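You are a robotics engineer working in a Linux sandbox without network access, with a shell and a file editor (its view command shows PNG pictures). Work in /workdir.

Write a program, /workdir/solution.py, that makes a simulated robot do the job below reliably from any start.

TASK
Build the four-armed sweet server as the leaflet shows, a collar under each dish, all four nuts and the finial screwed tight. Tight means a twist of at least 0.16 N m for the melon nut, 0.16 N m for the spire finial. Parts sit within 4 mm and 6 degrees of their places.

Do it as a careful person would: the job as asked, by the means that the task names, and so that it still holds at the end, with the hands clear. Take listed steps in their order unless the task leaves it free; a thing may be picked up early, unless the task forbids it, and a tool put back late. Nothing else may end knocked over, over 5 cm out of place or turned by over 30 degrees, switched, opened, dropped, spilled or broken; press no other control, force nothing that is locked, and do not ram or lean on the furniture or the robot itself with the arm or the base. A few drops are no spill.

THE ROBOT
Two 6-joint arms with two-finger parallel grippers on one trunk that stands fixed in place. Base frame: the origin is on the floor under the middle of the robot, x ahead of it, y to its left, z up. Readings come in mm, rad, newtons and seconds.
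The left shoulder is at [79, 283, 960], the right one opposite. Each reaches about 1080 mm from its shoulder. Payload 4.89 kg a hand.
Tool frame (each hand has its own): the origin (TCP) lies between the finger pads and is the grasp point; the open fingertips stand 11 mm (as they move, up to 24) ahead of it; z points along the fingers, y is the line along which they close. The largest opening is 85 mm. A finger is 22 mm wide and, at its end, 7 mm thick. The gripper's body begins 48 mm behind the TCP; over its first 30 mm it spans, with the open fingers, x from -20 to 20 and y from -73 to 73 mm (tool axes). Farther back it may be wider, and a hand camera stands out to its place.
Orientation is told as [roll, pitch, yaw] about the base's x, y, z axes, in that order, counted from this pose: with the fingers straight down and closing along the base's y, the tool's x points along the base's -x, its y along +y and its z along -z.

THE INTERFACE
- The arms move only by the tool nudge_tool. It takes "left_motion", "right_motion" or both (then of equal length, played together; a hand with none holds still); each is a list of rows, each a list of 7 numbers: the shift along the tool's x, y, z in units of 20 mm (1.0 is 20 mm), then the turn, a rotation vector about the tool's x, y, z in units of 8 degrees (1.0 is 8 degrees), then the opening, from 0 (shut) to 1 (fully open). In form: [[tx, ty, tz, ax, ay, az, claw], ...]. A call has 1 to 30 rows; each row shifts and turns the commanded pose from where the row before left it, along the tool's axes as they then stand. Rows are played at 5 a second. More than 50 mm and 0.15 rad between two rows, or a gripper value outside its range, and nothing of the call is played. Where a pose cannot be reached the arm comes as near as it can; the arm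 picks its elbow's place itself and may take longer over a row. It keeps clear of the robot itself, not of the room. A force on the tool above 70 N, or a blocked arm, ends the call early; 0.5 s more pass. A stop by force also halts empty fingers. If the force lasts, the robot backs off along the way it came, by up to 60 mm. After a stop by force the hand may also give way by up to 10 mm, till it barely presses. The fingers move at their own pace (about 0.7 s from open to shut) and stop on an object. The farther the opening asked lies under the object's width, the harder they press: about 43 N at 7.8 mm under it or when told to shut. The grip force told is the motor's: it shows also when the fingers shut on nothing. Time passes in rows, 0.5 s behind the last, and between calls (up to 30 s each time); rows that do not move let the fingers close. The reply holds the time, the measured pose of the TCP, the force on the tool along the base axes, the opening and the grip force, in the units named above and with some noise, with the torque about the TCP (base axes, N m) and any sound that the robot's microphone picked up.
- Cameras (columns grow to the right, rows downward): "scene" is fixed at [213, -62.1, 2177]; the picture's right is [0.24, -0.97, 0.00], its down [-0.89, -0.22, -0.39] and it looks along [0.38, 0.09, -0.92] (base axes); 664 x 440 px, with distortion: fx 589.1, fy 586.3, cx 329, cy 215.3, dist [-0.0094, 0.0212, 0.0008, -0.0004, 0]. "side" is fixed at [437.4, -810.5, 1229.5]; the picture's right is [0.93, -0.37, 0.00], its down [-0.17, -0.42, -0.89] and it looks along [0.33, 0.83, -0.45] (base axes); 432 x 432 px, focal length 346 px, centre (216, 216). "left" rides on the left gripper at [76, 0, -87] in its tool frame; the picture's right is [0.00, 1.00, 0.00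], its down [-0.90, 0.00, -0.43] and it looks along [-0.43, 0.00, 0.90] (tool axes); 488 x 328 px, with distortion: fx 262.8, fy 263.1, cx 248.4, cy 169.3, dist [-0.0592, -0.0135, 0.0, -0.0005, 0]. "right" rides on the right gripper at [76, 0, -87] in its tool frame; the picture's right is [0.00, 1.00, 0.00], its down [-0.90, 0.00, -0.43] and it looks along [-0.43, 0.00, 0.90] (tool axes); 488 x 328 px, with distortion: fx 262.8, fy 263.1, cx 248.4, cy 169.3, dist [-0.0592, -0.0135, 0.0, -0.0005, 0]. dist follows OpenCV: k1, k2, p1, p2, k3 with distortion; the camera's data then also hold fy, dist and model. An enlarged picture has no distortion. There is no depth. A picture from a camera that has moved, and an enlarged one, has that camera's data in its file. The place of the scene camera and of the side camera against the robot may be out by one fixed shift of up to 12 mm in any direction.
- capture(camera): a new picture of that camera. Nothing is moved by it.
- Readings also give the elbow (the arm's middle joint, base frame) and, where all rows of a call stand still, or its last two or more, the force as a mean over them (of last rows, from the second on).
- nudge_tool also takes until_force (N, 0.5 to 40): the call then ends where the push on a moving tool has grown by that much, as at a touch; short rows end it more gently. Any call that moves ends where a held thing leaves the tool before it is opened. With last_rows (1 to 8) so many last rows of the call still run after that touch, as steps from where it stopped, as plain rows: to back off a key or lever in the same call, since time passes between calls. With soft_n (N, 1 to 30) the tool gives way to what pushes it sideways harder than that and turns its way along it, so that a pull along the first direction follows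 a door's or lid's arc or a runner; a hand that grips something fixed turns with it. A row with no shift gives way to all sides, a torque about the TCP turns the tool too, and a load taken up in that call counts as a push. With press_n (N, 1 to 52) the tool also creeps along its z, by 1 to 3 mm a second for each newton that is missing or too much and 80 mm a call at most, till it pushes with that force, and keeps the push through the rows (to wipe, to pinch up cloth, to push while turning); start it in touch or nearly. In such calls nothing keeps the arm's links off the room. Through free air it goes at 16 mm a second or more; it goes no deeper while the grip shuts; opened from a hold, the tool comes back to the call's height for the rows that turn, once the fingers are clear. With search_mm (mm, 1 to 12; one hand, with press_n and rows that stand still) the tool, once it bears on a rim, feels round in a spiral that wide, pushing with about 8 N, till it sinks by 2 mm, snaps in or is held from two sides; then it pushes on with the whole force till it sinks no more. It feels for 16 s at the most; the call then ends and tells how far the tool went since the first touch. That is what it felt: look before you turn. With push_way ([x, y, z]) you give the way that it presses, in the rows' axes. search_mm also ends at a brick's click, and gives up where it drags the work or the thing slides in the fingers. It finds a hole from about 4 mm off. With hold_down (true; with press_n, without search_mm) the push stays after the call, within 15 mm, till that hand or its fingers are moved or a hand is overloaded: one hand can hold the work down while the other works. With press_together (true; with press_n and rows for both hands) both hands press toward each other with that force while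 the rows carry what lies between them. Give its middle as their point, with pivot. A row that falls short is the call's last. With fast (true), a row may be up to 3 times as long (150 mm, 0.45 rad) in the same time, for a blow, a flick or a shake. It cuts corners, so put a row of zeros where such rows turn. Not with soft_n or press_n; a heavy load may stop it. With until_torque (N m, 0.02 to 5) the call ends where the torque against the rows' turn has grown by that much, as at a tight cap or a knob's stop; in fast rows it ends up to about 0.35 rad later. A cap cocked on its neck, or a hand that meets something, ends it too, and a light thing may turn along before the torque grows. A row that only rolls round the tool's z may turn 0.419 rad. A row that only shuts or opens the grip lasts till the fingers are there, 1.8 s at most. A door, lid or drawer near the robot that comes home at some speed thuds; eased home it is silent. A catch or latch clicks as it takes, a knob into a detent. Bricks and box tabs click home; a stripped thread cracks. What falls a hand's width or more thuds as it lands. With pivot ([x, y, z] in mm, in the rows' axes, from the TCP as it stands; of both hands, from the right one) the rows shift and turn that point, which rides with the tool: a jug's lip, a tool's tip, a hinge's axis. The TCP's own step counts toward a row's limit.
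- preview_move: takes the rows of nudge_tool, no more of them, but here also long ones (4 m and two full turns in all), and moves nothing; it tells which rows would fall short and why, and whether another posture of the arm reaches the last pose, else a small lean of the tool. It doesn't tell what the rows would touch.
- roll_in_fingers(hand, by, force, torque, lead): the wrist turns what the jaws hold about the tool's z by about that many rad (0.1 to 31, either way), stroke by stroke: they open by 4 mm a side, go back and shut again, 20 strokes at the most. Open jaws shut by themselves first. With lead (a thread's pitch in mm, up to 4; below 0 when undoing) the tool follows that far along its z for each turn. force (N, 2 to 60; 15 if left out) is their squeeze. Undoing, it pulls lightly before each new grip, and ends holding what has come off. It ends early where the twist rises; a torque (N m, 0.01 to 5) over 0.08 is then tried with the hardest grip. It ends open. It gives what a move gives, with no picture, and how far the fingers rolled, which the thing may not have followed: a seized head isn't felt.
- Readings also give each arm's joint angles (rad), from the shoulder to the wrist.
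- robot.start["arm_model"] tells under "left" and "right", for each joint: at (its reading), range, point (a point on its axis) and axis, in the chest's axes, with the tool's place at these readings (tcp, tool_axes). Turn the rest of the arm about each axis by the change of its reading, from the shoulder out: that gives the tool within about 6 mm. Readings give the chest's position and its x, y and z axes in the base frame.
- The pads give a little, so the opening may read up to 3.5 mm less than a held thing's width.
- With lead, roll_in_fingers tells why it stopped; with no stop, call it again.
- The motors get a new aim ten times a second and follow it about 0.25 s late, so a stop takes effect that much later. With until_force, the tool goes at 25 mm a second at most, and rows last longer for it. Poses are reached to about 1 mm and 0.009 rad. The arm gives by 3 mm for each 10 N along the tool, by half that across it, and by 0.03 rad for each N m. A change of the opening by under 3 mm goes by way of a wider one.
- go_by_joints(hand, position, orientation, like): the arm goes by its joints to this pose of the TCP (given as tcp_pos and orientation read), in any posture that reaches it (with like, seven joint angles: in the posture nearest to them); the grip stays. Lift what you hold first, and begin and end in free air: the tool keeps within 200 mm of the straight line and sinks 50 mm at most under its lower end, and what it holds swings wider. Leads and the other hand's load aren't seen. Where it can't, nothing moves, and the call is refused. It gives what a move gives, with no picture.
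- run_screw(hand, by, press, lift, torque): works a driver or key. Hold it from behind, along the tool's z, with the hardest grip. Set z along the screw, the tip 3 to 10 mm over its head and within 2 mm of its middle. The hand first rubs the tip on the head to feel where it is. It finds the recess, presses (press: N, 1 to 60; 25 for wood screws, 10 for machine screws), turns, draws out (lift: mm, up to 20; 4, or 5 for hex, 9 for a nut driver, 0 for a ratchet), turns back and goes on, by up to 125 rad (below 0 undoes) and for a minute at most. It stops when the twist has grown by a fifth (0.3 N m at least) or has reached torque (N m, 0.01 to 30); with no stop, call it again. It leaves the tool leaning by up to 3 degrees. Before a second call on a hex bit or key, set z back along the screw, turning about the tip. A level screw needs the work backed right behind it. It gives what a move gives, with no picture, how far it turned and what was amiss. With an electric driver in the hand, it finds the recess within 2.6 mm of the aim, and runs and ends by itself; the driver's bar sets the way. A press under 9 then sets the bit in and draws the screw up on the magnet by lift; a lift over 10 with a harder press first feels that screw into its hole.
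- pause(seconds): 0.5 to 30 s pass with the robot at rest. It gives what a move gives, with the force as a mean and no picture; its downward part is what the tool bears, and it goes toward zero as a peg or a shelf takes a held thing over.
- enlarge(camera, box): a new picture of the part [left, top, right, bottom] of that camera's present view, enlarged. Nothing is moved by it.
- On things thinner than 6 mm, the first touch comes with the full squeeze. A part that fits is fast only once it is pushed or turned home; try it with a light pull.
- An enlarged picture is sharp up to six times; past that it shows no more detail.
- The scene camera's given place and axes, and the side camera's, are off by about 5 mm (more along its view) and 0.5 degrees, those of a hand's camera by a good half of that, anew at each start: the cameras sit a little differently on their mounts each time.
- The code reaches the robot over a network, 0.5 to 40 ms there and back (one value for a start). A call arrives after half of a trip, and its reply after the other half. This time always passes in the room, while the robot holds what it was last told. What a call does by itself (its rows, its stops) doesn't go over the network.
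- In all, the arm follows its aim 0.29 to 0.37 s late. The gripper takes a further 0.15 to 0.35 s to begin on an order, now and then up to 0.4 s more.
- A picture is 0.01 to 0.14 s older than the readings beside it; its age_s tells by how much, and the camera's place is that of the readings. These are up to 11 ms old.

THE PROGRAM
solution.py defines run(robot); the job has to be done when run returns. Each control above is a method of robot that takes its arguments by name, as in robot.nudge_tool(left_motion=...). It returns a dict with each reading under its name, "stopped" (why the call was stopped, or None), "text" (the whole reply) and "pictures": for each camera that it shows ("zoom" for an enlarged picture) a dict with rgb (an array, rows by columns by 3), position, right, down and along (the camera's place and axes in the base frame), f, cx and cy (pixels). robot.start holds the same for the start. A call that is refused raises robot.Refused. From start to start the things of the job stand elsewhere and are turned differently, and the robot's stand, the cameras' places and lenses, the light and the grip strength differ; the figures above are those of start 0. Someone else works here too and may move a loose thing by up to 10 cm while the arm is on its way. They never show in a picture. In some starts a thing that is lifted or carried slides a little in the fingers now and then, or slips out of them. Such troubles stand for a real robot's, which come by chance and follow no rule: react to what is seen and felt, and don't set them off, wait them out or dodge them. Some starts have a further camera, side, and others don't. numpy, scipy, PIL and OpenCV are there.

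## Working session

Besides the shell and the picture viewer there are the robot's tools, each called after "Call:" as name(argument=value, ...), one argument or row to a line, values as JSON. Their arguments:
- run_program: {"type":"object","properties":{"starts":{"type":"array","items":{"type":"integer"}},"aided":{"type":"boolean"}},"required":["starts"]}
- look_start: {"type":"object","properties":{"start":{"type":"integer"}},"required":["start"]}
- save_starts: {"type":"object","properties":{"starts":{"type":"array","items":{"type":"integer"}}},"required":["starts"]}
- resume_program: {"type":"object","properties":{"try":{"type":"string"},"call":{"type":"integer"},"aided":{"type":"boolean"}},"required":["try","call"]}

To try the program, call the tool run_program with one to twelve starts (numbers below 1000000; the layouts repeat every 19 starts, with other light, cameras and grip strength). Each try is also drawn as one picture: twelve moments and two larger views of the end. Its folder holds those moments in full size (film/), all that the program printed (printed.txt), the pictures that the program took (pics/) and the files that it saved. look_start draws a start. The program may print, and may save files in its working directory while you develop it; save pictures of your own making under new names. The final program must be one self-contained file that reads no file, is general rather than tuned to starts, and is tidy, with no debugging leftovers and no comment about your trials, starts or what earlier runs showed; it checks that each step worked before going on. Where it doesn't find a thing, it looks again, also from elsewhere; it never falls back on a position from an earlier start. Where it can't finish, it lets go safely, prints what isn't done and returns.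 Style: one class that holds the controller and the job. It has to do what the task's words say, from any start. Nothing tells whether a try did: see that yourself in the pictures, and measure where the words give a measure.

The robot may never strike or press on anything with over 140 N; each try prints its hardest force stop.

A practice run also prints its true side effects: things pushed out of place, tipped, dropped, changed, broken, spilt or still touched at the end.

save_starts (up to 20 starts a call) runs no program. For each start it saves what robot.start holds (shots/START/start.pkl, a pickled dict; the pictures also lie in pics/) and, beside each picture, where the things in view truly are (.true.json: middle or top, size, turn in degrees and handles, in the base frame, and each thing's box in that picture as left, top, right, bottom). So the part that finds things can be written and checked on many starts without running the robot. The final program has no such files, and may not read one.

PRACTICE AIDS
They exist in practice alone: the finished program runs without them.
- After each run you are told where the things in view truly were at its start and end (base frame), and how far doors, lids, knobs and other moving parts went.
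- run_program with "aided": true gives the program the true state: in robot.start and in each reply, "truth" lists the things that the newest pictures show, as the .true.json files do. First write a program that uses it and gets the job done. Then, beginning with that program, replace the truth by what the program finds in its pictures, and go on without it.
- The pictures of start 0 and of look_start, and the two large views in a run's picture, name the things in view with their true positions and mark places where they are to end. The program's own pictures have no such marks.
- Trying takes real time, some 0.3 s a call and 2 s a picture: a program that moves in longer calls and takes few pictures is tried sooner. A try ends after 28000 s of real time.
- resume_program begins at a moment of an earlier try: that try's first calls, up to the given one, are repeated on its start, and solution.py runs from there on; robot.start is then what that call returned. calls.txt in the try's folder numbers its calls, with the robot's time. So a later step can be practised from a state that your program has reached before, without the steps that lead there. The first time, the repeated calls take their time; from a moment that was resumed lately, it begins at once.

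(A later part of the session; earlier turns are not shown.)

```bash
cd /workdir && sed -n 264,288p src/e_builder.py; echo ......; sed -n 520,930p src/e_builder.py
```

```text
                   + self.doubt(part.pose))
        body, top = SHAPES[part.kind], Z * SHAPES[part.kind].skin[:, 2].max()
        self.tried.append(part.pose)
        self.make_way_for(hand)
        views, pixels, shifts, pose, lost = [], [], [], part.pose, 0
        for stand in stands(part):
            self.travel(hand, shifted(stand, (pose - part.pose)[:3, 3]))
            search = 6 if views else 28
            view = self.snap(hand, carried(pose, body.skin), search + 3, [part])
            seen, share = fit([view], body, pose, (5, 5, 1, 0, 0, 0), search, about=top)
            if share > GOOD_FIT:
                pose = shifted(seen, Z * (pose - seen)[2, 3])
                views.append(view)
                shifts.append((self.pose(hand) - view.hand)[:3, 3])
                pixels.append(project(view, carried(seen, top)))
            elif (lost := lost + 1) > 1:
                break
        if len(views) < 6:
            raise RuntimeError(f"the {hand} camera lost sight of a {part.kind}")

        def misses(x):
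            offsets = [(project(changed(v, pose=v.pose @ frame(x[:3], x[3:6])), x[6:]) - p) / scale_at(v, x[6:])
                       for v, p in zip(views, pixels)]
            return np.r_[np.ravel(offsets) / 0.2, x[:6] / (3, 3, 3, 0.006, 0.006, 0.006)]

......
        costs += 5 * ~reach[[hand in hands for hand in SIDES]].any(0)
        costs[gaps.max(1) < 14] = np.inf
        goals = []
        while costs.min() < np.inf and len(goals) < 20:
            best = costs.argmin()
            poses = [frame(spots[best]) @ turn @ rest for turn, gap in zip(ROUND, gaps[best]) if gap >= 14]
            goals.append(Record(poses=poses, rise=LIFT, lean=58 * DEG, post=None))
            costs[norm(spots - spots[best], axis=1) < 50] = np.inf
        return goals

    def detour(self, part, spots, onward):
        """A plan that sets a part down at a spot from which it can go on to an onward goal, or None."""
        for spot in spots:
            if not self.plan(part, [spot]):
                continue
            if part.kind != "arm" and upright(spot.poses[0]):
                poses = spot.poses * bool(not onward or self.plan(part, onward, start=spot.poses[0]))
            else:
                poses = [pose for pose in spot.poses[::2] if not onward or self.plan(part, onward, start=pose)]
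            plan = self.plan(part, [changed(spot, poses=poses)])
            if plan:
                return plan
        return None

    # ------------------------------------------------ handling

    def go_gently(self, hand, pose, limit=8):
        stopped = self.slide(hand, [pose], until_force=limit)
        if stopped:
            raise RuntimeError(f"the {hand} hand met something: {stopped}")

    def check_grip(self):
        if not -3.6 < self.gap(self.held.hand) - self.held.width < 3:
            raise RuntimeError(f"the {self.held.part.kind} isn't between the fingers")

    def take(self, plan):
        """Looks at a part, grips it as planned and lifts it. False if the look calls for a new plan."""
        hand, part, kind, gap = plan.hand, plan.part, plan.part.kind, plan.width + OPENING
        self.make_way_for(hand)
        self.claws[hand] = gap / FULL_GAP
        self.tried.append(part.pose @ plan.hold)
        hover = part.pose @ plan.hold @ frame(Z * HOVER)
        blind, before = self.sight(hand, hover, points_of(part), [part]) < 0.75, part.pose
        if blind:
            self.look_at(part, [hand])
        else:
            self.travel(hand, hover)
            self.locate(hand, part)
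        grasp = part.pose @ plan.hold
        hover = grasp @ frame(Z * HOVER)
        if (part.kind != kind or upright(part.pose) != upright(before)
                or awkwardness(hand, track(hover, grasp), gap, self.obstacles([part]), self.table) == np.inf):
            return False
        if blind or apart(hover, self.pose(hand)) > 3:
            self.travel(hand, hover)
        self.go_gently(hand, grasp @ frame(Z * 6))
        self.go(hand, grasp)
        self.set_fingers(hand, 0)
        self.held = Record(hand=hand, part=part, width=plan.width, grip=inv(self.pose(hand)) @ part.pose, way_out=None)
        self.check_grip()
        self.held.way_out = grasp[2, 3] + LIFT
        self.go_gently(hand, shifted(grasp, Z * LIFT), 35)
        self.measure_grip()
        return True

    def aligned(self, target):
        """The hand pose that puts the held part at a pose. A round part keeps its turn in the hand."""
        if self.held.part.kind != "arm":
            held = self.pose(self.held.hand) @ self.held.grip
            target = frame(target[:3, 3], turned(held, swing(held[:3, 2], target[:3, 2]))[:3, :3])
        return target @ inv(self.held.grip)

    def settle(self, hand, pose):
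        """Moves till the held part's origin is truly where this hand pose puts it."""
        aim = pose
        for _ in range(4):
            self.go(hand, aim)
            miss = (pose - self.pose(hand))[:3] @ self.held.grip[:, 3]
            if norm(miss[:2]) < 0.3:
                break
            aim = shifted(aim, 0.7 * miss)
        return aim

    def touch_down(self, hand, depth, force=3.0):
        """Lowers the held part till it bears on something. Gives its pose then."""
        self.slide(hand, [shifted(self.pose(hand), -Z * depth)], stride=1.0, until_force=force)
        return self.pose(hand) @ self.held.grip

    def let_go(self):
        hand, part = self.held.hand, self.held.part
        part.pose = self.pose(hand) @ self.held.grip
        self.set_fingers(hand, self.held.width + OPENING * (2 if part.kind == "base" else 1))
        self.held = None
        self.slide(hand, [self.pose(hand) @ frame(Z * HOVER)])

    def set_down(self, target, height):
        """Stands the held part on the table, feeling for that from a height."""
        hand, part = self.held.hand, self.held.part
        pose = self.aligned(target)
        self.go_gently(hand, shifted(pose, Z * (height + 3)))
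        self.go(hand, shifted(pose, Z * height))
        self.touch_down(hand, height + 5)
        self.let_go()
        part.pose[2, 3] = target[2, 3]

    def shift(self, plan):
        """Takes a part to another place on the table."""
        if self.take(plan):
            self.travel(plan.hand, shifted(plan.target @ plan.hold, Z * LIFT))
            self.measure_grip()
            self.set_down(plan.target, 2)
            self.locate(plan.hand, plan.part)

    def put_away(self):
        """Stands the held part at any free spot."""
        hand, part, hold = self.held.hand, self.held.part, inv(self.held.grip)
        points = self.obstacles()
        for rest in (rests(part.kind)[0], resting(part.kind, part.pose[:3, :3])):
            for target in (pose for spot in self.free_spots(part, rest, [hand]) for pose in spot.poses):
                poses = [target @ hold, shifted(target @ hold, Z * LIFT), target @ hold @ frame(Z * HOVER)]
                if awkwardness(hand, poses, self.held.width + OPENING, points, self.table) < 8:
                    self.travel(hand, poses[1])
                    return self.set_down(target, 15)
        raise RuntimeError(f"no spot to put the {part.kind} down")

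    def back_off(self):
        """After a setback: puts down what is still held and takes the hands out of the way."""
        if self.held:
            hand, way_out = self.held.hand, self.held.way_out
            if way_out is None or self.gap(hand) < 1.5:
                self.held.part.lost = True
                self.let_go()
            else:
                self.slide(hand, [shifted(self.pose(hand), Z * max(way_out - self.pose(hand)[2, 3], 0))], stride=8.0)
                self.put_away()
        for hand in sorted(SIDES, key=lambda hand: SIDES[hand] * self.pose(hand)[1, 3]):
            self.park(hand)

    def set_aside(self, part, goals=()):
        """Stands a part at a free spot from which it can go on to a goal. A lying part that can't be
        stood up where it is, is first laid where it can. False if there is no way."""
        if not self.plan(part, []):
            return False
        hands = [hand for hand in SIDES
                 if any(self.plan(part, [goal], start=goal.poses[0], hands=[hand]) for goal in goals)]
        spots = self.free_spots(part, rests(part.kind)[0], hands or SIDES)
        plan = self.detour(part, spots, goals)
        if not plan and not upright(part.pose):
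            plan = self.detour(part, spots, []) or self.detour(
                part, self.free_spots(part, resting(part.kind, part.pose[:3, :3])), spots[:2])
        if plan:
            self.shift(plan)
        return bool(plan)

    def give_way(self, hand, pose):
        """The pose, moved along any clear sideways push on the hand."""
        push = self.force(hand) * (1, 1, 0)
        return shifted(pose, 0.25 * push) if norm(push) > 2 else pose

    def thread_on(self, hand, pose, depth):
        """Feels the held part onto its pin or into its socket, which is that deep. True if it went."""
        for offset in NUDGES:
            aim, sunk = self.settle(hand, shifted(pose, offset + Z * (depth + 2))), 3
            free = self.force(hand)[2]
            for _ in range(6):
                self.go(hand, shifted(aim, -Z * sunk))
                last, aim = aim, self.give_way(hand, aim)
                if self.force(hand)[2] - free < 3:
                    sunk += 2
                elif aim is last:
                    break
                if sunk > 7:
                    return True
        self.go(hand, shifted(pose, Z * (depth + 12)))
        return False

    def push_home(self, plan, pose):
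        """Lowers the held part along its post. True if it comes to bear at its seat."""
        hand = plan.hand
        left = (self.pose(hand) - pose)[2, 3]
        if left > 8:
            self.slide(hand, [shifted(self.pose(hand), -Z * (left - 5))], stride=3.0, until_force=6)
        for force in (4, 7, 10, 12, 12):
            self.touch_down(hand, max((self.pose(hand) - pose)[2, 3], 0) + 4, force)
            if plan.part.kind == "arm":
                self.measure_grip()
            height = (self.pose(hand) @ self.held.grip - plan.target)[2, 3]
            print('home', force, round(height, 1), self.force(hand))
            if height < 2:
                return height > -6
            self.go(hand, self.give_way(hand, self.pose(hand)))
        return False

    def line_up(self, plan):
        """Measures the post and the held part. Gives the hand's pose for the part's seat, and how
        far above that the part first meets the post."""
        hand, post = plan.hand, plan.goal.post
        self.measure_post(hand, post, shifted(plan.target @ plan.hold, Z * (plan.goal.rise + 12)))
        self.measure_grip()
        plan.goal = self.goal_on(plan.part.kind, post)
        plan.target = min(plan.goal.poses, key=lambda pose: norm(turn_of(pose @ inv(plan.target))))
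        self.travel(hand, shifted(self.aligned(plan.target), Z * plan.goal.rise))
        self.held.way_out = self.pose(hand)[2, 3]
        return self.aligned(plan.target), plan.goal.rise - 12

    def insert(self, plan):
        """Puts the held part on its post, down to its seat."""
        hand, part = plan.hand, plan.part
        for _ in range(3):
            pose, depth = self.line_up(plan)
            if self.thread_on(hand, pose, depth):
                if self.push_home(plan, pose):
                    return self.let_go()
                self.slide(hand, [shifted(self.pose(hand), Z * (self.held.way_out - self.pose(hand)[2, 3]))], stride=5.0)
        raise RuntimeError(f"the {part.kind} won't go onto its post")

    def upright_at(self, hand, place):
        return frame(place, Z * heading(self.pose(hand)[:3, 0]))

    def start_thread(self, plan):
        """Presses the held nut over its stud and turns it till the thread has drawn it down a little.
        Gives the hand's place for the nut's seat."""
        hand, depth = plan.hand, self.line_up(plan)[1]
        if tilt_of(self.held.grip) > 5 * DEG or norm(self.held.grip[:2, 3]) > 2.5:
            raise RuntimeError(f"the {plan.part.kind} sits askew in the fingers")
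        self.wind(hand, STROKE)
        seat = self.upright_at(hand, plan.target[:3, 3]) @ frame(-self.held.grip[:3, 3])
        for offset in NUDGES:
            aim = self.settle(hand, shifted(seat, offset + Z * (depth + 2)))
            for height in THREAD + np.array([1.3, -0.7, -1.5]):
                self.go(hand, shifted(aim, Z * (height - depth - 2)))
                aim = self.give_way(hand, aim)
            print('sunk', round((self.pose(hand) - seat)[2, 3], 2), self.force(hand), round(depth, 1), self.held.grip[:3, 3])
            if (self.pose(hand) - seat)[2, 3] < THREAD + 1.8:
                cocked = self.wind(hand, -STROKE, until_torque=0.08)
                print('drawn', round((self.pose(hand) - seat)[2, 3], 2), cocked)
                if not cocked and (self.pose(hand) - seat)[2, 3] < THREAD + 0.8:
                    return np.r_[plan.target[:2, 3], seat[2, 3]]
                self.wind(hand, STROKE)
            self.go(hand, shifted(seat, Z * (depth + 6)))
        raise RuntimeError(f"the {plan.part.kind} won't go onto its stud")

    def regrip(self, hand, place, gap):
        """Opens, winds the wrist back and takes a nut anew."""
        self.set_fingers(hand, self.held.width + OPENING)
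        self.wind(hand, STROKE)
        self.go(hand, self.upright_at(hand, place))
        self.set_fingers(hand, gap)
        self.check_grip()

    def tighten(self, hand, seat):
        """Turns on with the hardest grip till the twist has been felt three times. It never turns back
        while it grips, as a stop by torque would: that loosens the nut."""
        for _ in range(3):
            self.regrip(hand, seat, 0)
            felt = 0
            for angle in np.arange(STROKE - 0.25, -STROKE, -0.25):
                self.wind(hand, angle, 0.1, rest=3)
                print('twist', round(angle, 2), self.readings[hand + "_wrist_torque"], self.readings[hand + "_gripper_force"])
                felt += self.readings[hand + "_wrist_torque"][2] > TWIST
                if felt == 3:
                    return
        raise RuntimeError(f"the {self.held.part.kind} doesn't get tight")

    def screw_on(self, plan):
        """Runs the held nut or finial down with a light grip, and tightens it."""
        hand, seat, advance = plan.hand, self.start_thread(plan), PITCH * STROKE / np.pi
        self.held.way_out = None
        for height in np.arange(THREAD - advance, -2, -advance):
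            self.regrip(hand, seat + Z * max(height, 0), plan.width - 3.3)
            if self.wind(hand, -STROKE, until_torque=0.08):
                break
        print('left', height, SIDES[hand] * posture(hand, self.pose(hand)).roll)
        self.tighten(hand, seat)
        self.let_go()

    def check_seat(self, plan):
        """Looks whether the part that was just let go sits where it belongs; in doubt, from elsewhere too."""
        hand, part, body = plan.hand, plan.part, SHAPES[plan.part.kind]
        points, stack = carried(plan.target, body.skin), [part] + self.stacks.get(plan.goal.post, [])
        for look in range(3):
            if look:
                self.travel(hand, self.lookouts(hand, self.pose(hand), points, stack, look)[0])
            pose, share = fit([self.snap(hand, points, 10, stack)], body, plan.target, (1, 1, 3, 0.03, 0.03, 0.02), 5,
                              about=body.skin.mean(0), reaches=(2.5, 1.6, 1.0, 0.6, 0.5))
            print('seat', part.kind, round(share, 2), (pose - plan.target)[:3, 3], round(tilt_of(pose) / DEG, 1))
            if share > GOOD_FIT and norm((pose - plan.target)[:3, 3]) < 3.5 and tilt_of(pose) < 6 * DEG:
                return
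        part.lost = True
        raise RuntimeError(f"the {part.kind} doesn't sit where it belongs")

    def record(self, plan):
        part, post = plan.part, plan.goal.post
        self.loose = [other for other in self.loose if other is not part]
        part.pose = plan.target
        if post not in self.stacks:
            self.tips[post] = carried(part.pose, np.array([ARM_SPAN, 0, STUD_TOP]))
        self.stacks.setdefault(post, []).append(part)
        self.tried = []

    # ------------------------------------------------ the job

    def loose_parts(self, kind):
        parts = [part for part in self.loose if part.kind == kind]
        if not parts:
            raise RuntimeError(f"no {kind} is in sight")
        return parts

    def in_the_way(self, part, server):
        near = cKDTree(np.vstack([points_of(p) for p in server])).query(points_of(part))[0].min()
        return near < 15 or (near < 330 and self.plan(part, [], server) is None)

    def clear_way(self, steps):
        """Sets aside one part that the server would hit or shut in after so many steps. False if none."""
        server = self.server_to_be(steps)
        return any(self.set_aside(part) for part in self.loose if part.kind != "base" and self.in_the_way(part, server))

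    def slide_base(self, base):
        plan = self.plan_slide(base, self.site, [])
        if plan is None:
            self.set_aside(max((part for part in self.loose if part is not base),
                               key=lambda part: points_of(part)[:, 2].max() - apart(part.pose, self.site) / 20))
            return
        hand, self.claws[plan.hand] = plan.hand, 1.0
        self.make_way_for(hand)
        self.travel(hand, base.pose @ plan.hold @ frame(Z * HOVER))
        self.locate(hand, base)
        self.go_gently(hand, base.pose @ plan.hold)
        self.set_fingers(hand, 0)
        self.held = Record(hand=hand, part=base, width=HUB_WIDTH, grip=inv(self.pose(hand)) @ base.pose, way_out=None)
        self.check_grip()
        stopped = self.slide(hand, [shifted(self.site @ plan.hold, Z * 1.5)], stride=5.0, until_force=35)
        self.let_go()
        base.pose = frame(np.r_[base.pose[:2, 3], self.table], Z * heading(base.pose[:3, 0]))
        self.locate(hand, base)
        if stopped:
            raise RuntimeError(f"the base didn't slide: {stopped}")

    def stand_base(self):
        """One action toward having the base where the hands can work on the server."""
        base = self.loose_parts("base")[0]
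        if not base.sure:
            self.look_at(base)
            self.site = self.choose_site(base)
        if apart(base.pose, self.site) < 25 and self.screw_reach(base.pose)[1].any(0).all():
            self.loose = [part for part in self.loose if part is not base]
            self.site, self.stacks[ROD], self.tips[ROD] = base.pose, [base], carried(base.pose, Z * ROD_TOP)
        elif not self.clear_way(0):
            self.slide_base(base)

    def mount(self, kind, posts):
        goals = [self.goal_on(kind, post) for post in posts]
        parts = sorted(self.loose_parts(kind), key=lambda part: apart(part.pose, self.site))
        plan = next(filter(None, (self.plan(part, goals) for part in parts)), None)
        if plan is None:
            if not any(self.set_aside(part, goals) for part in parts):
                raise RuntimeError(f"no {kind} can be brought to the server")
        elif self.take(plan):
            (self.screw_on if kind in THREADED else self.insert)(plan)
            self.check_seat(plan)
            self.record(plan)
            return plan

    def missing(self):
        """The steps that aren't done: their numbers, their parts and the posts that lack them."""
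        steps = [(step, kind, [post for post in posts if kind not in [part.kind for part in self.stacks.get(post, [])]])
                 for step, (kind, posts) in enumerate(STEPS, 1)]
        return [step for step in steps if step[2]]

    def act(self):
        """Does the next thing that the job needs."""
        step, kind, posts = self.missing()[0]
        if self.calibrated != set(SIDES):
            self.calibrate(min(set(SIDES) - self.calibrated))
        elif not self.stacks:
            self.stand_base()
        elif self.cleared == step or not self.clear_way(step):
            self.cleared = step
            self.mount(kind, posts)

    def run(self):
        patience, most, upset = PATIENCE, 0, True
        while self.missing() and patience > 0:
            try:
                if upset:
                    self.back_off()
                    self.survey()
                self.act()
                upset = False
            except (RuntimeError, self.robot.Refused) as trouble:
                print(f"Setback: {trouble}")
                upset = True
            patience = PATIENCE if self.mounted() > most else patience - (3 if upset else 1)
            most = max(most, self.mounted())
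        try:
            self.back_off()
        except (RuntimeError, self.robot.Refused) as trouble:
            print(f"The hands aren't clear: {trouble}")
        left = [f"{len(posts)} x {kind}" for _, kind, posts in self.missing()]
        print("Not done, still to be mounted: " + ", ".join(left) if left else "The sweet server is built.")


def run(robot):
    Builder(robot).run()
```

```bash
cd /workdir && cat src/a_geometry.py src/b_vision.py | cut -c1-200
```

```text
"""Builds the four-armed sweet server.

Lengths are in mm and angles in rad. A pose is a 4 x 4 matrix. A part's frame has its origin
under the middle of its foot (for a scroll arm: of its peg), with z up.
"""
from collections import Counter
from itertools import groupby, islice, product, takewhile
from types import SimpleNamespace as Record

import cv2
import numpy as np
from numpy.linalg import inv, norm
from scipy.optimize import least_squares
from scipy.spatial import cKDTree
from scipy.spatial.distance import cdist
from scipy.spatial.transform import Rotation

X, Y, Z = np.eye(3)
DEG = np.pi / 180


# ---------------------------------------------------------------- poses

def unit(v):
    return v / norm(v, axis=-1, keepdims=True)


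def frame(at=(0, 0, 0), turn=None):
    """A pose from a place and a rotation, the latter as a matrix or a rotation vector."""
    pose = np.eye(4)
    pose[:3, 3] = at
    if turn is not None:
        pose[:3, :3] = turn if np.ndim(turn) == 2 else cv2.Rodrigues(np.array(turn, float))[0]
    return pose


def carried(pose, points):
    return points @ pose[:3, :3].T + pose[:3, 3]


def shifted(pose, by):
    return frame(by) @ pose


def turn_of(matrix):
    return Rotation.from_matrix(matrix[:3, :3]).as_rotvec()


def tilt_of(pose):
    return np.arccos(np.clip(pose[2, 2], -1, 1))


def heading(v):
    return np.arctan2(v[1], v[0])


def level(angle):
    return np.array([np.cos(angle), np.sin(angle), 0.0])


def apart(a, b):
    """The level distance between two poses."""
    return norm(a[:2, 3] - b[:2, 3])


def spun(angle):
    return frame(turn=Z * angle)


def turned(pose, turn):
    """The pose turned about its own origin by a rotation vector in base axes."""
    return frame(pose[:3, 3], frame(turn=turn)[:3, :3] @ pose[:3, :3])


def swing(a, b):
    """The smallest rotation that takes one direction to another."""
    across = np.cross(a, b)
    return unit(across + 1e-12) * np.arctan2(norm(across), a @ b)


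def between(a, b, share):
    return shifted(turned(a, share * turn_of(b @ inv(a))), share * (b - a)[:3, 3])


def track(a, b):
    """Poses from one to another, 40 mm apart at the most."""
    return [between(a, b, share) for share in np.linspace(0, 1, int(norm((a - b)[:3, 3]) / 40) + 2)]


def distance_from(points, cell=2):
    """A function that tells how far places are from the nearest of the points, seen from above."""
    size = np.array([1400, 2400]) // cell

    def cells(places):
        return tuple(np.moveaxis(np.clip((places[..., :2] + (0, 1200)) / cell, 0, size - 1).astype(int), -1, 0))

    free = np.ones(size, np.uint8)
    free[cells(points)] = 0
    field = cell * cv2.distanceTransform(free, cv2.DIST_L2, 5)
    return lambda places: field[cells(places)]


# ---------------------------------------------------------------- the parts

def ring(radius, z, x=0.0, count=60):
    a = np.arange(count) * 2 * np.pi / count
    return np.c_[x + radius * np.cos(a), radius * np.sin(a), np.full(count, z)]


def lathe(profile, x=0.0):
    """Convex pieces of a turned body, from its (radius, height) profile."""
    return [np.r_[ring(*low, x), ring(*high, x)] for low, high in zip(profile, profile[1:])]


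def block(xs, ys, zs):
    return np.array(list(product(xs, ys, zs)), float)


def tube(path, radius):
    ball = np.vstack([ring(radius * np.cos(a), radius * np.sin(a), count=20)
                      for a in np.linspace(-1.5, 1.5, 11)])
    knots = [np.array([x, 0, z]) for x, z in path]
    return [np.r_[ball + a, ball + b] for a, b in zip(knots, knots[1:])]


def oblong(xs, ys, z):
    return block(xs, ys, [z])[[0, 2, 3, 1]]


def skin(pieces, pitch=4.0):
    """Points over convex pieces, for checks of room."""
    points = []
    for piece in pieces:
        if len(piece) == 8:
            points.append(block(*(np.linspace(low, high, int((high - low) / pitch) + 2)
                                  for low, high in zip(piece[0], piece[-1]))))
        else:
            low, high = np.split(piece, 2)
            points.append(np.vstack(np.linspace(low, high, int(norm(high - low, axis=1).max() / pitch) + 2)))
    points = np.vstack(points)
    return points[np.unique(np.round(points / pitch), axis=0, return_index=True)[1]]


def shape(pieces, creases=(), floor=()):
    """Convex pieces give a body's outline; creases are closed edges seen from above. A hollow body has a floor."""
    points = skin([*pieces, *floor])
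    return Record(pieces=pieces, creases=list(creases), hollow=bool(floor), skin=points, tree=cKDTree(points))


def pin(foot, tip, x=0.0):
    return lathe([(2.9, foot), (2.9, tip - 1.6), (2.1, tip)], x)


def dish(radius, floor):
    return shape(lathe([(floor, 0), (radius - 1.2, 17.5), (radius, 18.2), (radius, 19.5)]),
                 [ring(radius, 19.5), ring(radius - 2.2, 19.5), ring(BORE, DISH_FLOOR)],
                 lathe([(BORE, DISH_FLOOR), (floor, DISH_FLOOR)]))


BORE = 3.55
DISH_FLOOR = 2.5
COLLAR_HEIGHT = 9.6
COLUMN_HEIGHT = 74.7
HUB_TOP, BOSS_TOP, ROD_TOP = 65.4, 74.3, 170.4
SOCKET_RADIUS = 21.7
PEG_LENGTH, ARM_SPAN, CUP_TOP, STUD_TOP = 20.5, 92.95, 28.0, 49.0
RACK_TOP = 22.5
SOCKETS = [spun(k * np.pi / 2) @ frame((SOCKET_RADIUS, 0, HUB_TOP - PEG_LENGTH)) for k in range(4)]

SHAPES = {
    "base": shape(
        lathe([(67.2, 0), (67.2, 5.3), (58, 6), (57, 10), (17, 25), (12, 33), (12, 37), (30, 38.5),
               (33.9, 42), (33.9, HUB_TOP - 1), (33.2, HUB_TOP), (11.9, HUB_TOP), (11.9, BOSS_TOP)])
        + pin(BOSS_TOP, ROD_TOP),
        [ring(33.2, HUB_TOP), ring(11.7, BOSS_TOP)]
        + [carried(s, oblong((-6.45, 5.15), (-5.8, 5.8), PEG_LENGTH)) for s in SOCKETS]),
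    "arm": shape(
        [block((-4.4, 4.4), (-4.4, 4.4), (0.5, PEG_LENGTH)),
         block((-6.5, 14.4), (-6.1, 6.1), (PEG_LENGTH, 28.5))]
        + tube([(14, 26), (24, 31), (29, 31.6), (34, 30), (38, 26.7), (55, 6.6), (59, 3.3),
                (64, 2.4), (87, 2.4), (91.5, 4.4), (ARM_SPAN, 9), (ARM_SPAN, 17)], 4.63)
        + lathe([(5, 17), (11.46, 24.5), (11.46, CUP_TOP)], ARM_SPAN) + pin(CUP_TOP, STUD_TOP, ARM_SPAN),
        [ring(11.46, CUP_TOP, ARM_SPAN)]),
    "column": shape(
        lathe([(26, 0), (26, 2.3), (12, 5), (8.7, 13), (14.05, 25.6), (13.3, 36.9), (7.15, 61.3),
               (11.5, 69.9), (11.5, COLUMN_HEIGHT)]),
        [ring(11.5, COLUMN_HEIGHT), ring(3.4, COLUMN_HEIGHT)]),
    "collar": shape(
        lathe([(10.8, 0), (12.2, 1.8), (12.75, 7.1), (14.09, 9.07), (14.09, COLLAR_HEIGHT)]),
        [ring(14.09, COLLAR_HEIGHT), ring(BORE, COLLAR_HEIGHT)]),
    "small dish": dish(45.0, 32.0),
    "large dish": dish(60.0, 48.0),
    "nut": shape(lathe([(9, 0), (9, 2.5), (7, 4), (12.25, 10.4), (12.25, 19.4), (11, 21.4), (3.8, 26.7)])),
    "finial": shape(lathe([(10.65, 0), (10.65, 2.3), (7.2, 5.5), (12.7, 12.1), (12.7, 21.5), (5.5, 28.8),
                           (6.2, 33.5), (0.8, 47.4)])),
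    "rack": shape([block((-16, 16), (-105, 105), (0, RACK_TOP)), block((-11.5, 11.5), (-126.5, 126.5), (0, 3))],
                  [oblong((-5.4, 5.4), (y - 5.4, y + 5.4), RACK_TOP) for y in (-82, -27.4, 27.4, 82)]
                  + [oblong((-16, 16), (-105, 105), RACK_TOP)]),
}
COUNTS = {"base": 1, "large dish": 1, "small dish": 4, "rack": 1, "column": 1, "arm": 4, "collar": 5,
          "finial": 1, "nut": 4}
# How parts stand and, after that, how they lie: rotation vectors in degrees.
TILTS = {"arm": [(0, -1, 0), (84, 0, 0), (-84, 0, 0)], "column": [(0, 0, 0), (101.4, 0, 0)],
         "nut": [(0, 0, 0), (90, 0, 0)], "finial": [(0, 0, 0), (90, 0, 0)]}


def resting(kind, turn):
    """A part turned that way, with its middle over the origin and its lowest point at z = 0."""
    points = carried(frame(turn=turn), np.vstack(SHAPES[kind].pieces))
    low, high = points.min(0), points.max(0)
    return frame((-(low + high)[0] / 2, -(low + high)[1] / 2, -low[2]), turn)


def rests(kind):
    """The ways in which a part may rest on the table, the first of them upright."""
    poses = []
    for tilt in TILTS.get(kind, [(0, 0, 0)]):
        turns = 36 if any(tilt) else 1
        poses += [spun(k * 2 * np.pi / turns) @ resting(kind, np.radians(tilt)) for k in range(turns)]
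    return poses


def upright(pose):
    return pose[2, 2] > 0.9


def points_of(thing):
    return carried(thing.pose, SHAPES[thing.kind].skin)


def middle_of(thing):
    points = points_of(thing)
    return (points.min(0) + points.max(0)) / 2


def around(points, others, margin):
    """Those of the points, which are sorted by y, that are in a box round the others."""
    low, high = others.min(0) - margin, others.max(0) + margin
    points = points[slice(*np.searchsorted(points[:, 1], (low[1], high[1])))]
    return points[(points[:, 2] > low[2]) & (points[:, 0] > low[0]) & (points[:, 0] < high[0])]


# What the next part on a pin rests on, in the frame of the part below it.
SEATS = {"base": Z * BOSS_TOP, "arm": np.array([ARM_SPAN, 0, CUP_TOP]), "column": Z * COLUMN_HEIGHT,
         "collar": Z * COLLAR_HEIGHT, "small dish": Z * DISH_FLOOR, "large dish": Z * DISH_FLOOR}
# The leaflet's steps after the base: which part goes on which posts. Posts 0 to 3 are the sockets
# with their arms' studs, post 4 is the rod.
ROD, STUDS = 4, [0, 1, 2, 3]
STEPS = [("arm", STUDS), ("column", [ROD]), ("collar", STUDS), ("small dish", STUDS), ("nut", STUDS),
         ("collar", [ROD]), ("large dish", [ROD]), ("finial", [ROD])]
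THREADED = ("nut", "finial")


def design(base, steps):
    """The server on a base at this pose after so many steps, as parts with their posts."""
    parts, tops = [Record(kind="base", pose=base, post=ROD)], {}
    tops[ROD] = parts[0]
    for kind, posts in STEPS[:steps]:
        for post in posts:
            pose = tops[post].pose @ frame(SEATS[tops[post].kind]) if post in tops else base @ SOCKETS[post]
            tops[post] = Record(kind=kind, pose=pose, post=post)
            parts.append(tops[post])
    return parts


# ---------------------------------------------------------------- pictures

def view_of(picture):
    """A picture with its camera's pose. hidden marks the pixels that are to be ignored."""
    axes = Rotation.from_matrix(np.c_[picture["right"], picture["down"], picture["along"]]).as_matrix()
    rgb = picture["rgb"]
    return Record(pose=frame(picture["position"], axes), f=picture["f"], rgb=rgb, tones=tones(rgb),
                  centre=np.array([picture["cx"], picture["cy"]]), hidden=np.zeros(rgb.shape[:2], np.uint8))


def changed(record, **fields):
    return Record(**{**vars(record), **fields})


def project(view, points):
    q = carried(inv(view.pose), points)
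    return view.centre + view.f * q[..., :2] / np.maximum(q[..., 2:], 1.0)


def on_plane(view, pixels, z):
    """Where the rays through these pixels meet the level z."""
    flat = (np.asarray(pixels, float) - view.centre) / view.f
    rays = np.concatenate([flat, np.ones_like(flat[..., :1])], -1) @ view.pose[:3, :3].T
    return view.pose[:3, 3] + rays * (z - view.pose[2, 3]) / np.minimum(rays[..., 2:], -1e-3)


def scale_at(view, point):
    """Pixels to the mm."""
    return view.f / max(carried(inv(view.pose), point)[2], 1.0)


def in_picture(view, pixels, margin=2):
    size = np.array(view.rgb.shape[1::-1])
    return ((pixels >= margin) & (pixels <= size - 1 - margin)).all(-1)


def tones(rgb, blur=0.9):
    """Brightness and two hues on a log scale, so that exposure and colour cast drop out."""
    r, g, b = cv2.split(np.log(cv2.GaussianBlur(rgb.astype(np.float32), (0, 0), blur) + 14))
    return cv2.merge([(r + g + b) / 3, 1.5 * (r - g), 1.5 * (g - b)])


def sample(image, pixels):
    pixels = np.asarray(pixels, np.float32)
    return cv2.remap(image, pixels[..., 0], pixels[..., 1], cv2.INTER_LINEAR,
                     borderMode=cv2.BORDER_REPLICATE)


def paint(mask, pixels):
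    hull = cv2.convexHull(np.round(np.clip(pixels, -3e4, 3e4) * 16).astype(np.int32))
    cv2.fillConvexPoly(mask, hull, 1, shift=4)


def shadow(view, pieces, pose):
    """The pixels that a body covers."""
    mask = np.zeros(view.rgb.shape[:2], np.uint8)
    for piece in pieces:
        paint(mask, project(view, carried(pose, piece)))
    return mask


def covered(mask, pixels):
    column, row = np.clip(np.round(pixels), 0, np.array(mask.shape[::-1]) - 1).astype(int).T
    return mask[row, column] > 0


def shown(view, points, margin=2):
    """The share of the points that are in the picture and not hidden."""
    pixels = project(view, points)
    return (in_picture(view, pixels, margin) & ~covered(view.hidden, pixels)).mean()


def along_loop(loop, pixels, spacing):
    """Evenly spaced points of a closed line, with its direction at each."""
    run = np.r_[0, np.cumsum(norm(np.roll(pixels, -1, 0) - pixels, axis=1) + 1e-9)]
    marks = np.linspace(0, run[-1], int(np.clip(run[-1] / spacing, 8, 400)), endpoint=False)
    side = np.searchsorted(run, marks, "right") - 1
    step = (np.roll(loop, -1, 0) - loop)[side]
    return loop[side] + step * ((marks - run[side]) / np.diff(run)[side])[:, None], unit(step + 1e-9)


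def traced(view, pose, points, ways):
    """The pixels of edge points and the edge's normals in the picture."""
    pixels = project(view, carried(pose, points))
    along = unit(project(view, carried(pose, points + 0.01 * ways)) - pixels + 1e-12)
    return pixels, np.c_[along[:, 1], -along[:, 0]]


def outline(view, body, pose, spacing=5):
    """The body's edges that show in a view, as points and directions in its own frame."""
    mask, edges = shadow(view, body.pieces, pose), []
    for piece in body.pieces:
        pixels = project(view, carried(pose, piece))
        hull = cv2.convexHull(pixels.astype(np.float32), returnPoints=False)[:, 0]
        points, ways = along_loop(piece[hull], pixels[hull], spacing)
        pixels, normals = traced(view, pose, points, ways)
        free = ~covered(mask, pixels + 1.8 * normals)
        edges.append(np.c_[points, ways][free])
    eye = carried(inv(pose), view.pose[:3, 3])
    for crease in body.creases:
        if eye[2] > crease[0, 2] + 5:
            points, ways = along_loop(crease, project(view, carried(pose, crease)), spacing)
            above = [p for p in body.pieces if not body.hollow
                     and p[:, 2].min() > crease[0, 2] - 0.1 and p[:, 2].max() > crease[0, 2] + 0.1]
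            hidden = covered(shadow(view, above, pose), project(view, carried(pose, points)))
            edges.append(np.c_[points, ways][~hidden])
    edges = np.vstack(edges)
    pixels = project(view, carried(pose, edges[:, :3]))
    edges = edges[in_picture(view, pixels, 4) & ~covered(view.hidden, pixels)]
    return edges[:, :3], edges[:, 3:]


def nearest_edges(view, pixels, normals, reach):
    """For each pixel, the offset of the best edge along its normal, and that edge's strength."""
    offsets = np.arange(-reach - 1, reach + 1.01, 0.5)
    profile = sample(view.tones, pixels[:, None] + normals[:, None] * offsets[:, None])
    slope, offsets = norm(profile[:, 2:] - profile[:, :-2], axis=2), offsets[1:-1]
    inner = slope[:, 1:-1]
    peaks = (inner >= slope[:, :-2]) & (inner >= slope[:, 2:])
    merit = peaks * np.sqrt(inner) * np.exp(-0.7 * (offsets[1:-1] / reach) ** 2)
    rows, best = np.arange(len(pixels)), merit.argmax(1) + 1
    low, top, high = (slope[rows, best + k] for k in (-1, 0, 1))
    fine = np.clip(0.25 * (low - high) / np.minimum(low - 2 * top + high, -1e-6), -0.25, 0.25)
    return offsets[best] + fine, np.clip(top / 0.06 - 0.25, 0, 1) * (merit.max(1) > 0)


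def edge_maps(view, cell, count=12):
    """For each direction, how clear an edge across it lies in each cell of the picture."""
    dx, dy = (cv2.Sobel(view.tones, cv2.CV_32F, *d, scale=0.125) for d in ((1, 0), (0, 1)))
    xx, xy, yy = (dx * dx).sum(2), (dx * dy).sum(2), (dy * dy).sum(2)
    clear = np.clip(np.sqrt(xx + yy) / 0.07 - 0.2, 0, 1)
    double = np.arctan2(2 * xy, xx - yy)
    maps = []
    for a in np.arange(count) * 2 * np.pi / count:
        one = clear * np.maximum(np.cos(double - a), 0) ** 4
        one = cv2.GaussianBlur(cv2.dilate(one.astype(np.float32), np.ones((cell, cell))), (0, 0), 0.5 * cell)
        maps.append(one[::cell, ::cell])
    return np.array(maps)


def best_shift(view, maps, cell, body, pose, reach):
    """Slides the body's edges over the picture: the best score and the pose that goes with it."""
    points, ways = outline(view, body, pose, spacing=max(5, 2 * cell))
    if len(points) < 12:
        return 0.0, pose
    pixels, normals = traced(view, pose, points, ways)
    kinds = np.round(np.arctan2(normals[:, 1], normals[:, 0]) / np.pi * len(maps)).astype(int) % len(maps)
    middle = carried(pose, points.mean(0))
    n = int(np.ceil(reach * scale_at(view, middle) / cell))
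    padded = np.pad(maps, ((0, 0), (n, n + 1), (n, n + 1)))
    total = sum(padded[k, v:v + 2 * n + 1, u:u + 2 * n + 1]
                for k, (u, v) in zip(kinds, np.round(pixels / cell).astype(int))) / len(points)
    row, column = np.unravel_index(total.argmax(), total.shape)
    moved = on_plane(view, project(view, middle) + cell * np.array([column - n, row - n]), middle[2])
    return total.max(), shifted(pose, moved - middle)


def fit(views, body, pose, spread, search=0.0, variants=(), about=(0, 0, 0), reaches=(1.6, 1.0, 0.6, 0.5)):
    """Fits a body's edges to the views. Gives its pose and the share of the edges that were found.

    spread holds how far the pose may be out along and round the base axes, turning about the body's
    point `about`. With search, the pose and its variants are first slid that far over the first view.
    """
    prior, spread = pose, np.maximum(spread, 1e-6)
    if search:
        cell = max(1, round(0.5 * scale_at(views[0], pose[:3, 3])))
        maps = edge_maps(views[0], cell)
        _, pose, prior = max(((*best_shift(views[0], maps, cell, body, p, search), p) for p in (pose, *variants)),
                             key=lambda tried: tried[0])
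    pivot = frame(about)
    for reach in reaches:
        centre = carried(pose, np.array(about, float))
        rows, misses, weights, hits = [], [], [], []
        for view in views:
            points, ways = outline(view, body, pose)
            if len(points) < 12:
                continue
            pixels, normals = traced(view, pose, points, ways)
            scale = scale_at(view, centre)
            offsets, strength = nearest_edges(view, pixels, normals, max(reach * scale, 2.0))
            world = carried(pose, points)
            pull = np.stack([((project(view, world + 0.01 * axis) - pixels) * normals).sum(1)
                             for axis in (X, Y, Z)], 1) * 100 / scale
            rows.append(np.c_[pull, np.cross(world - centre, pull)])
            misses.append(offsets / scale)
            weights.append(strength)
            hits.append(strength * (np.abs(offsets) < max(0.35 * scale, 1.2)))
        if not rows:
            return pose, 0.0
        rows, misses, weights = np.vstack(rows), np.concatenate(misses), np.concatenate(weights)
        drift = np.r_[(pose @ pivot - prior @ pivot)[:3, 3], turn_of(pose[:3, :3] @ prior[:3, :3].T)]
        step = np.zeros(6)
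        for _ in range(8):
            trust = weights / (1 + ((misses - rows @ step) / (0.35 * reach)) ** 2) / 0.5 ** 2
            step = np.linalg.solve((rows.T * trust) @ rows + np.diag(spread ** -2),
                                   (rows.T * trust) @ misses - drift / spread ** 2)
        pose = frame(centre + step[:3], step[3:]) @ frame(-centre) @ pose
    return pose, float(np.concatenate(hits).mean())
```

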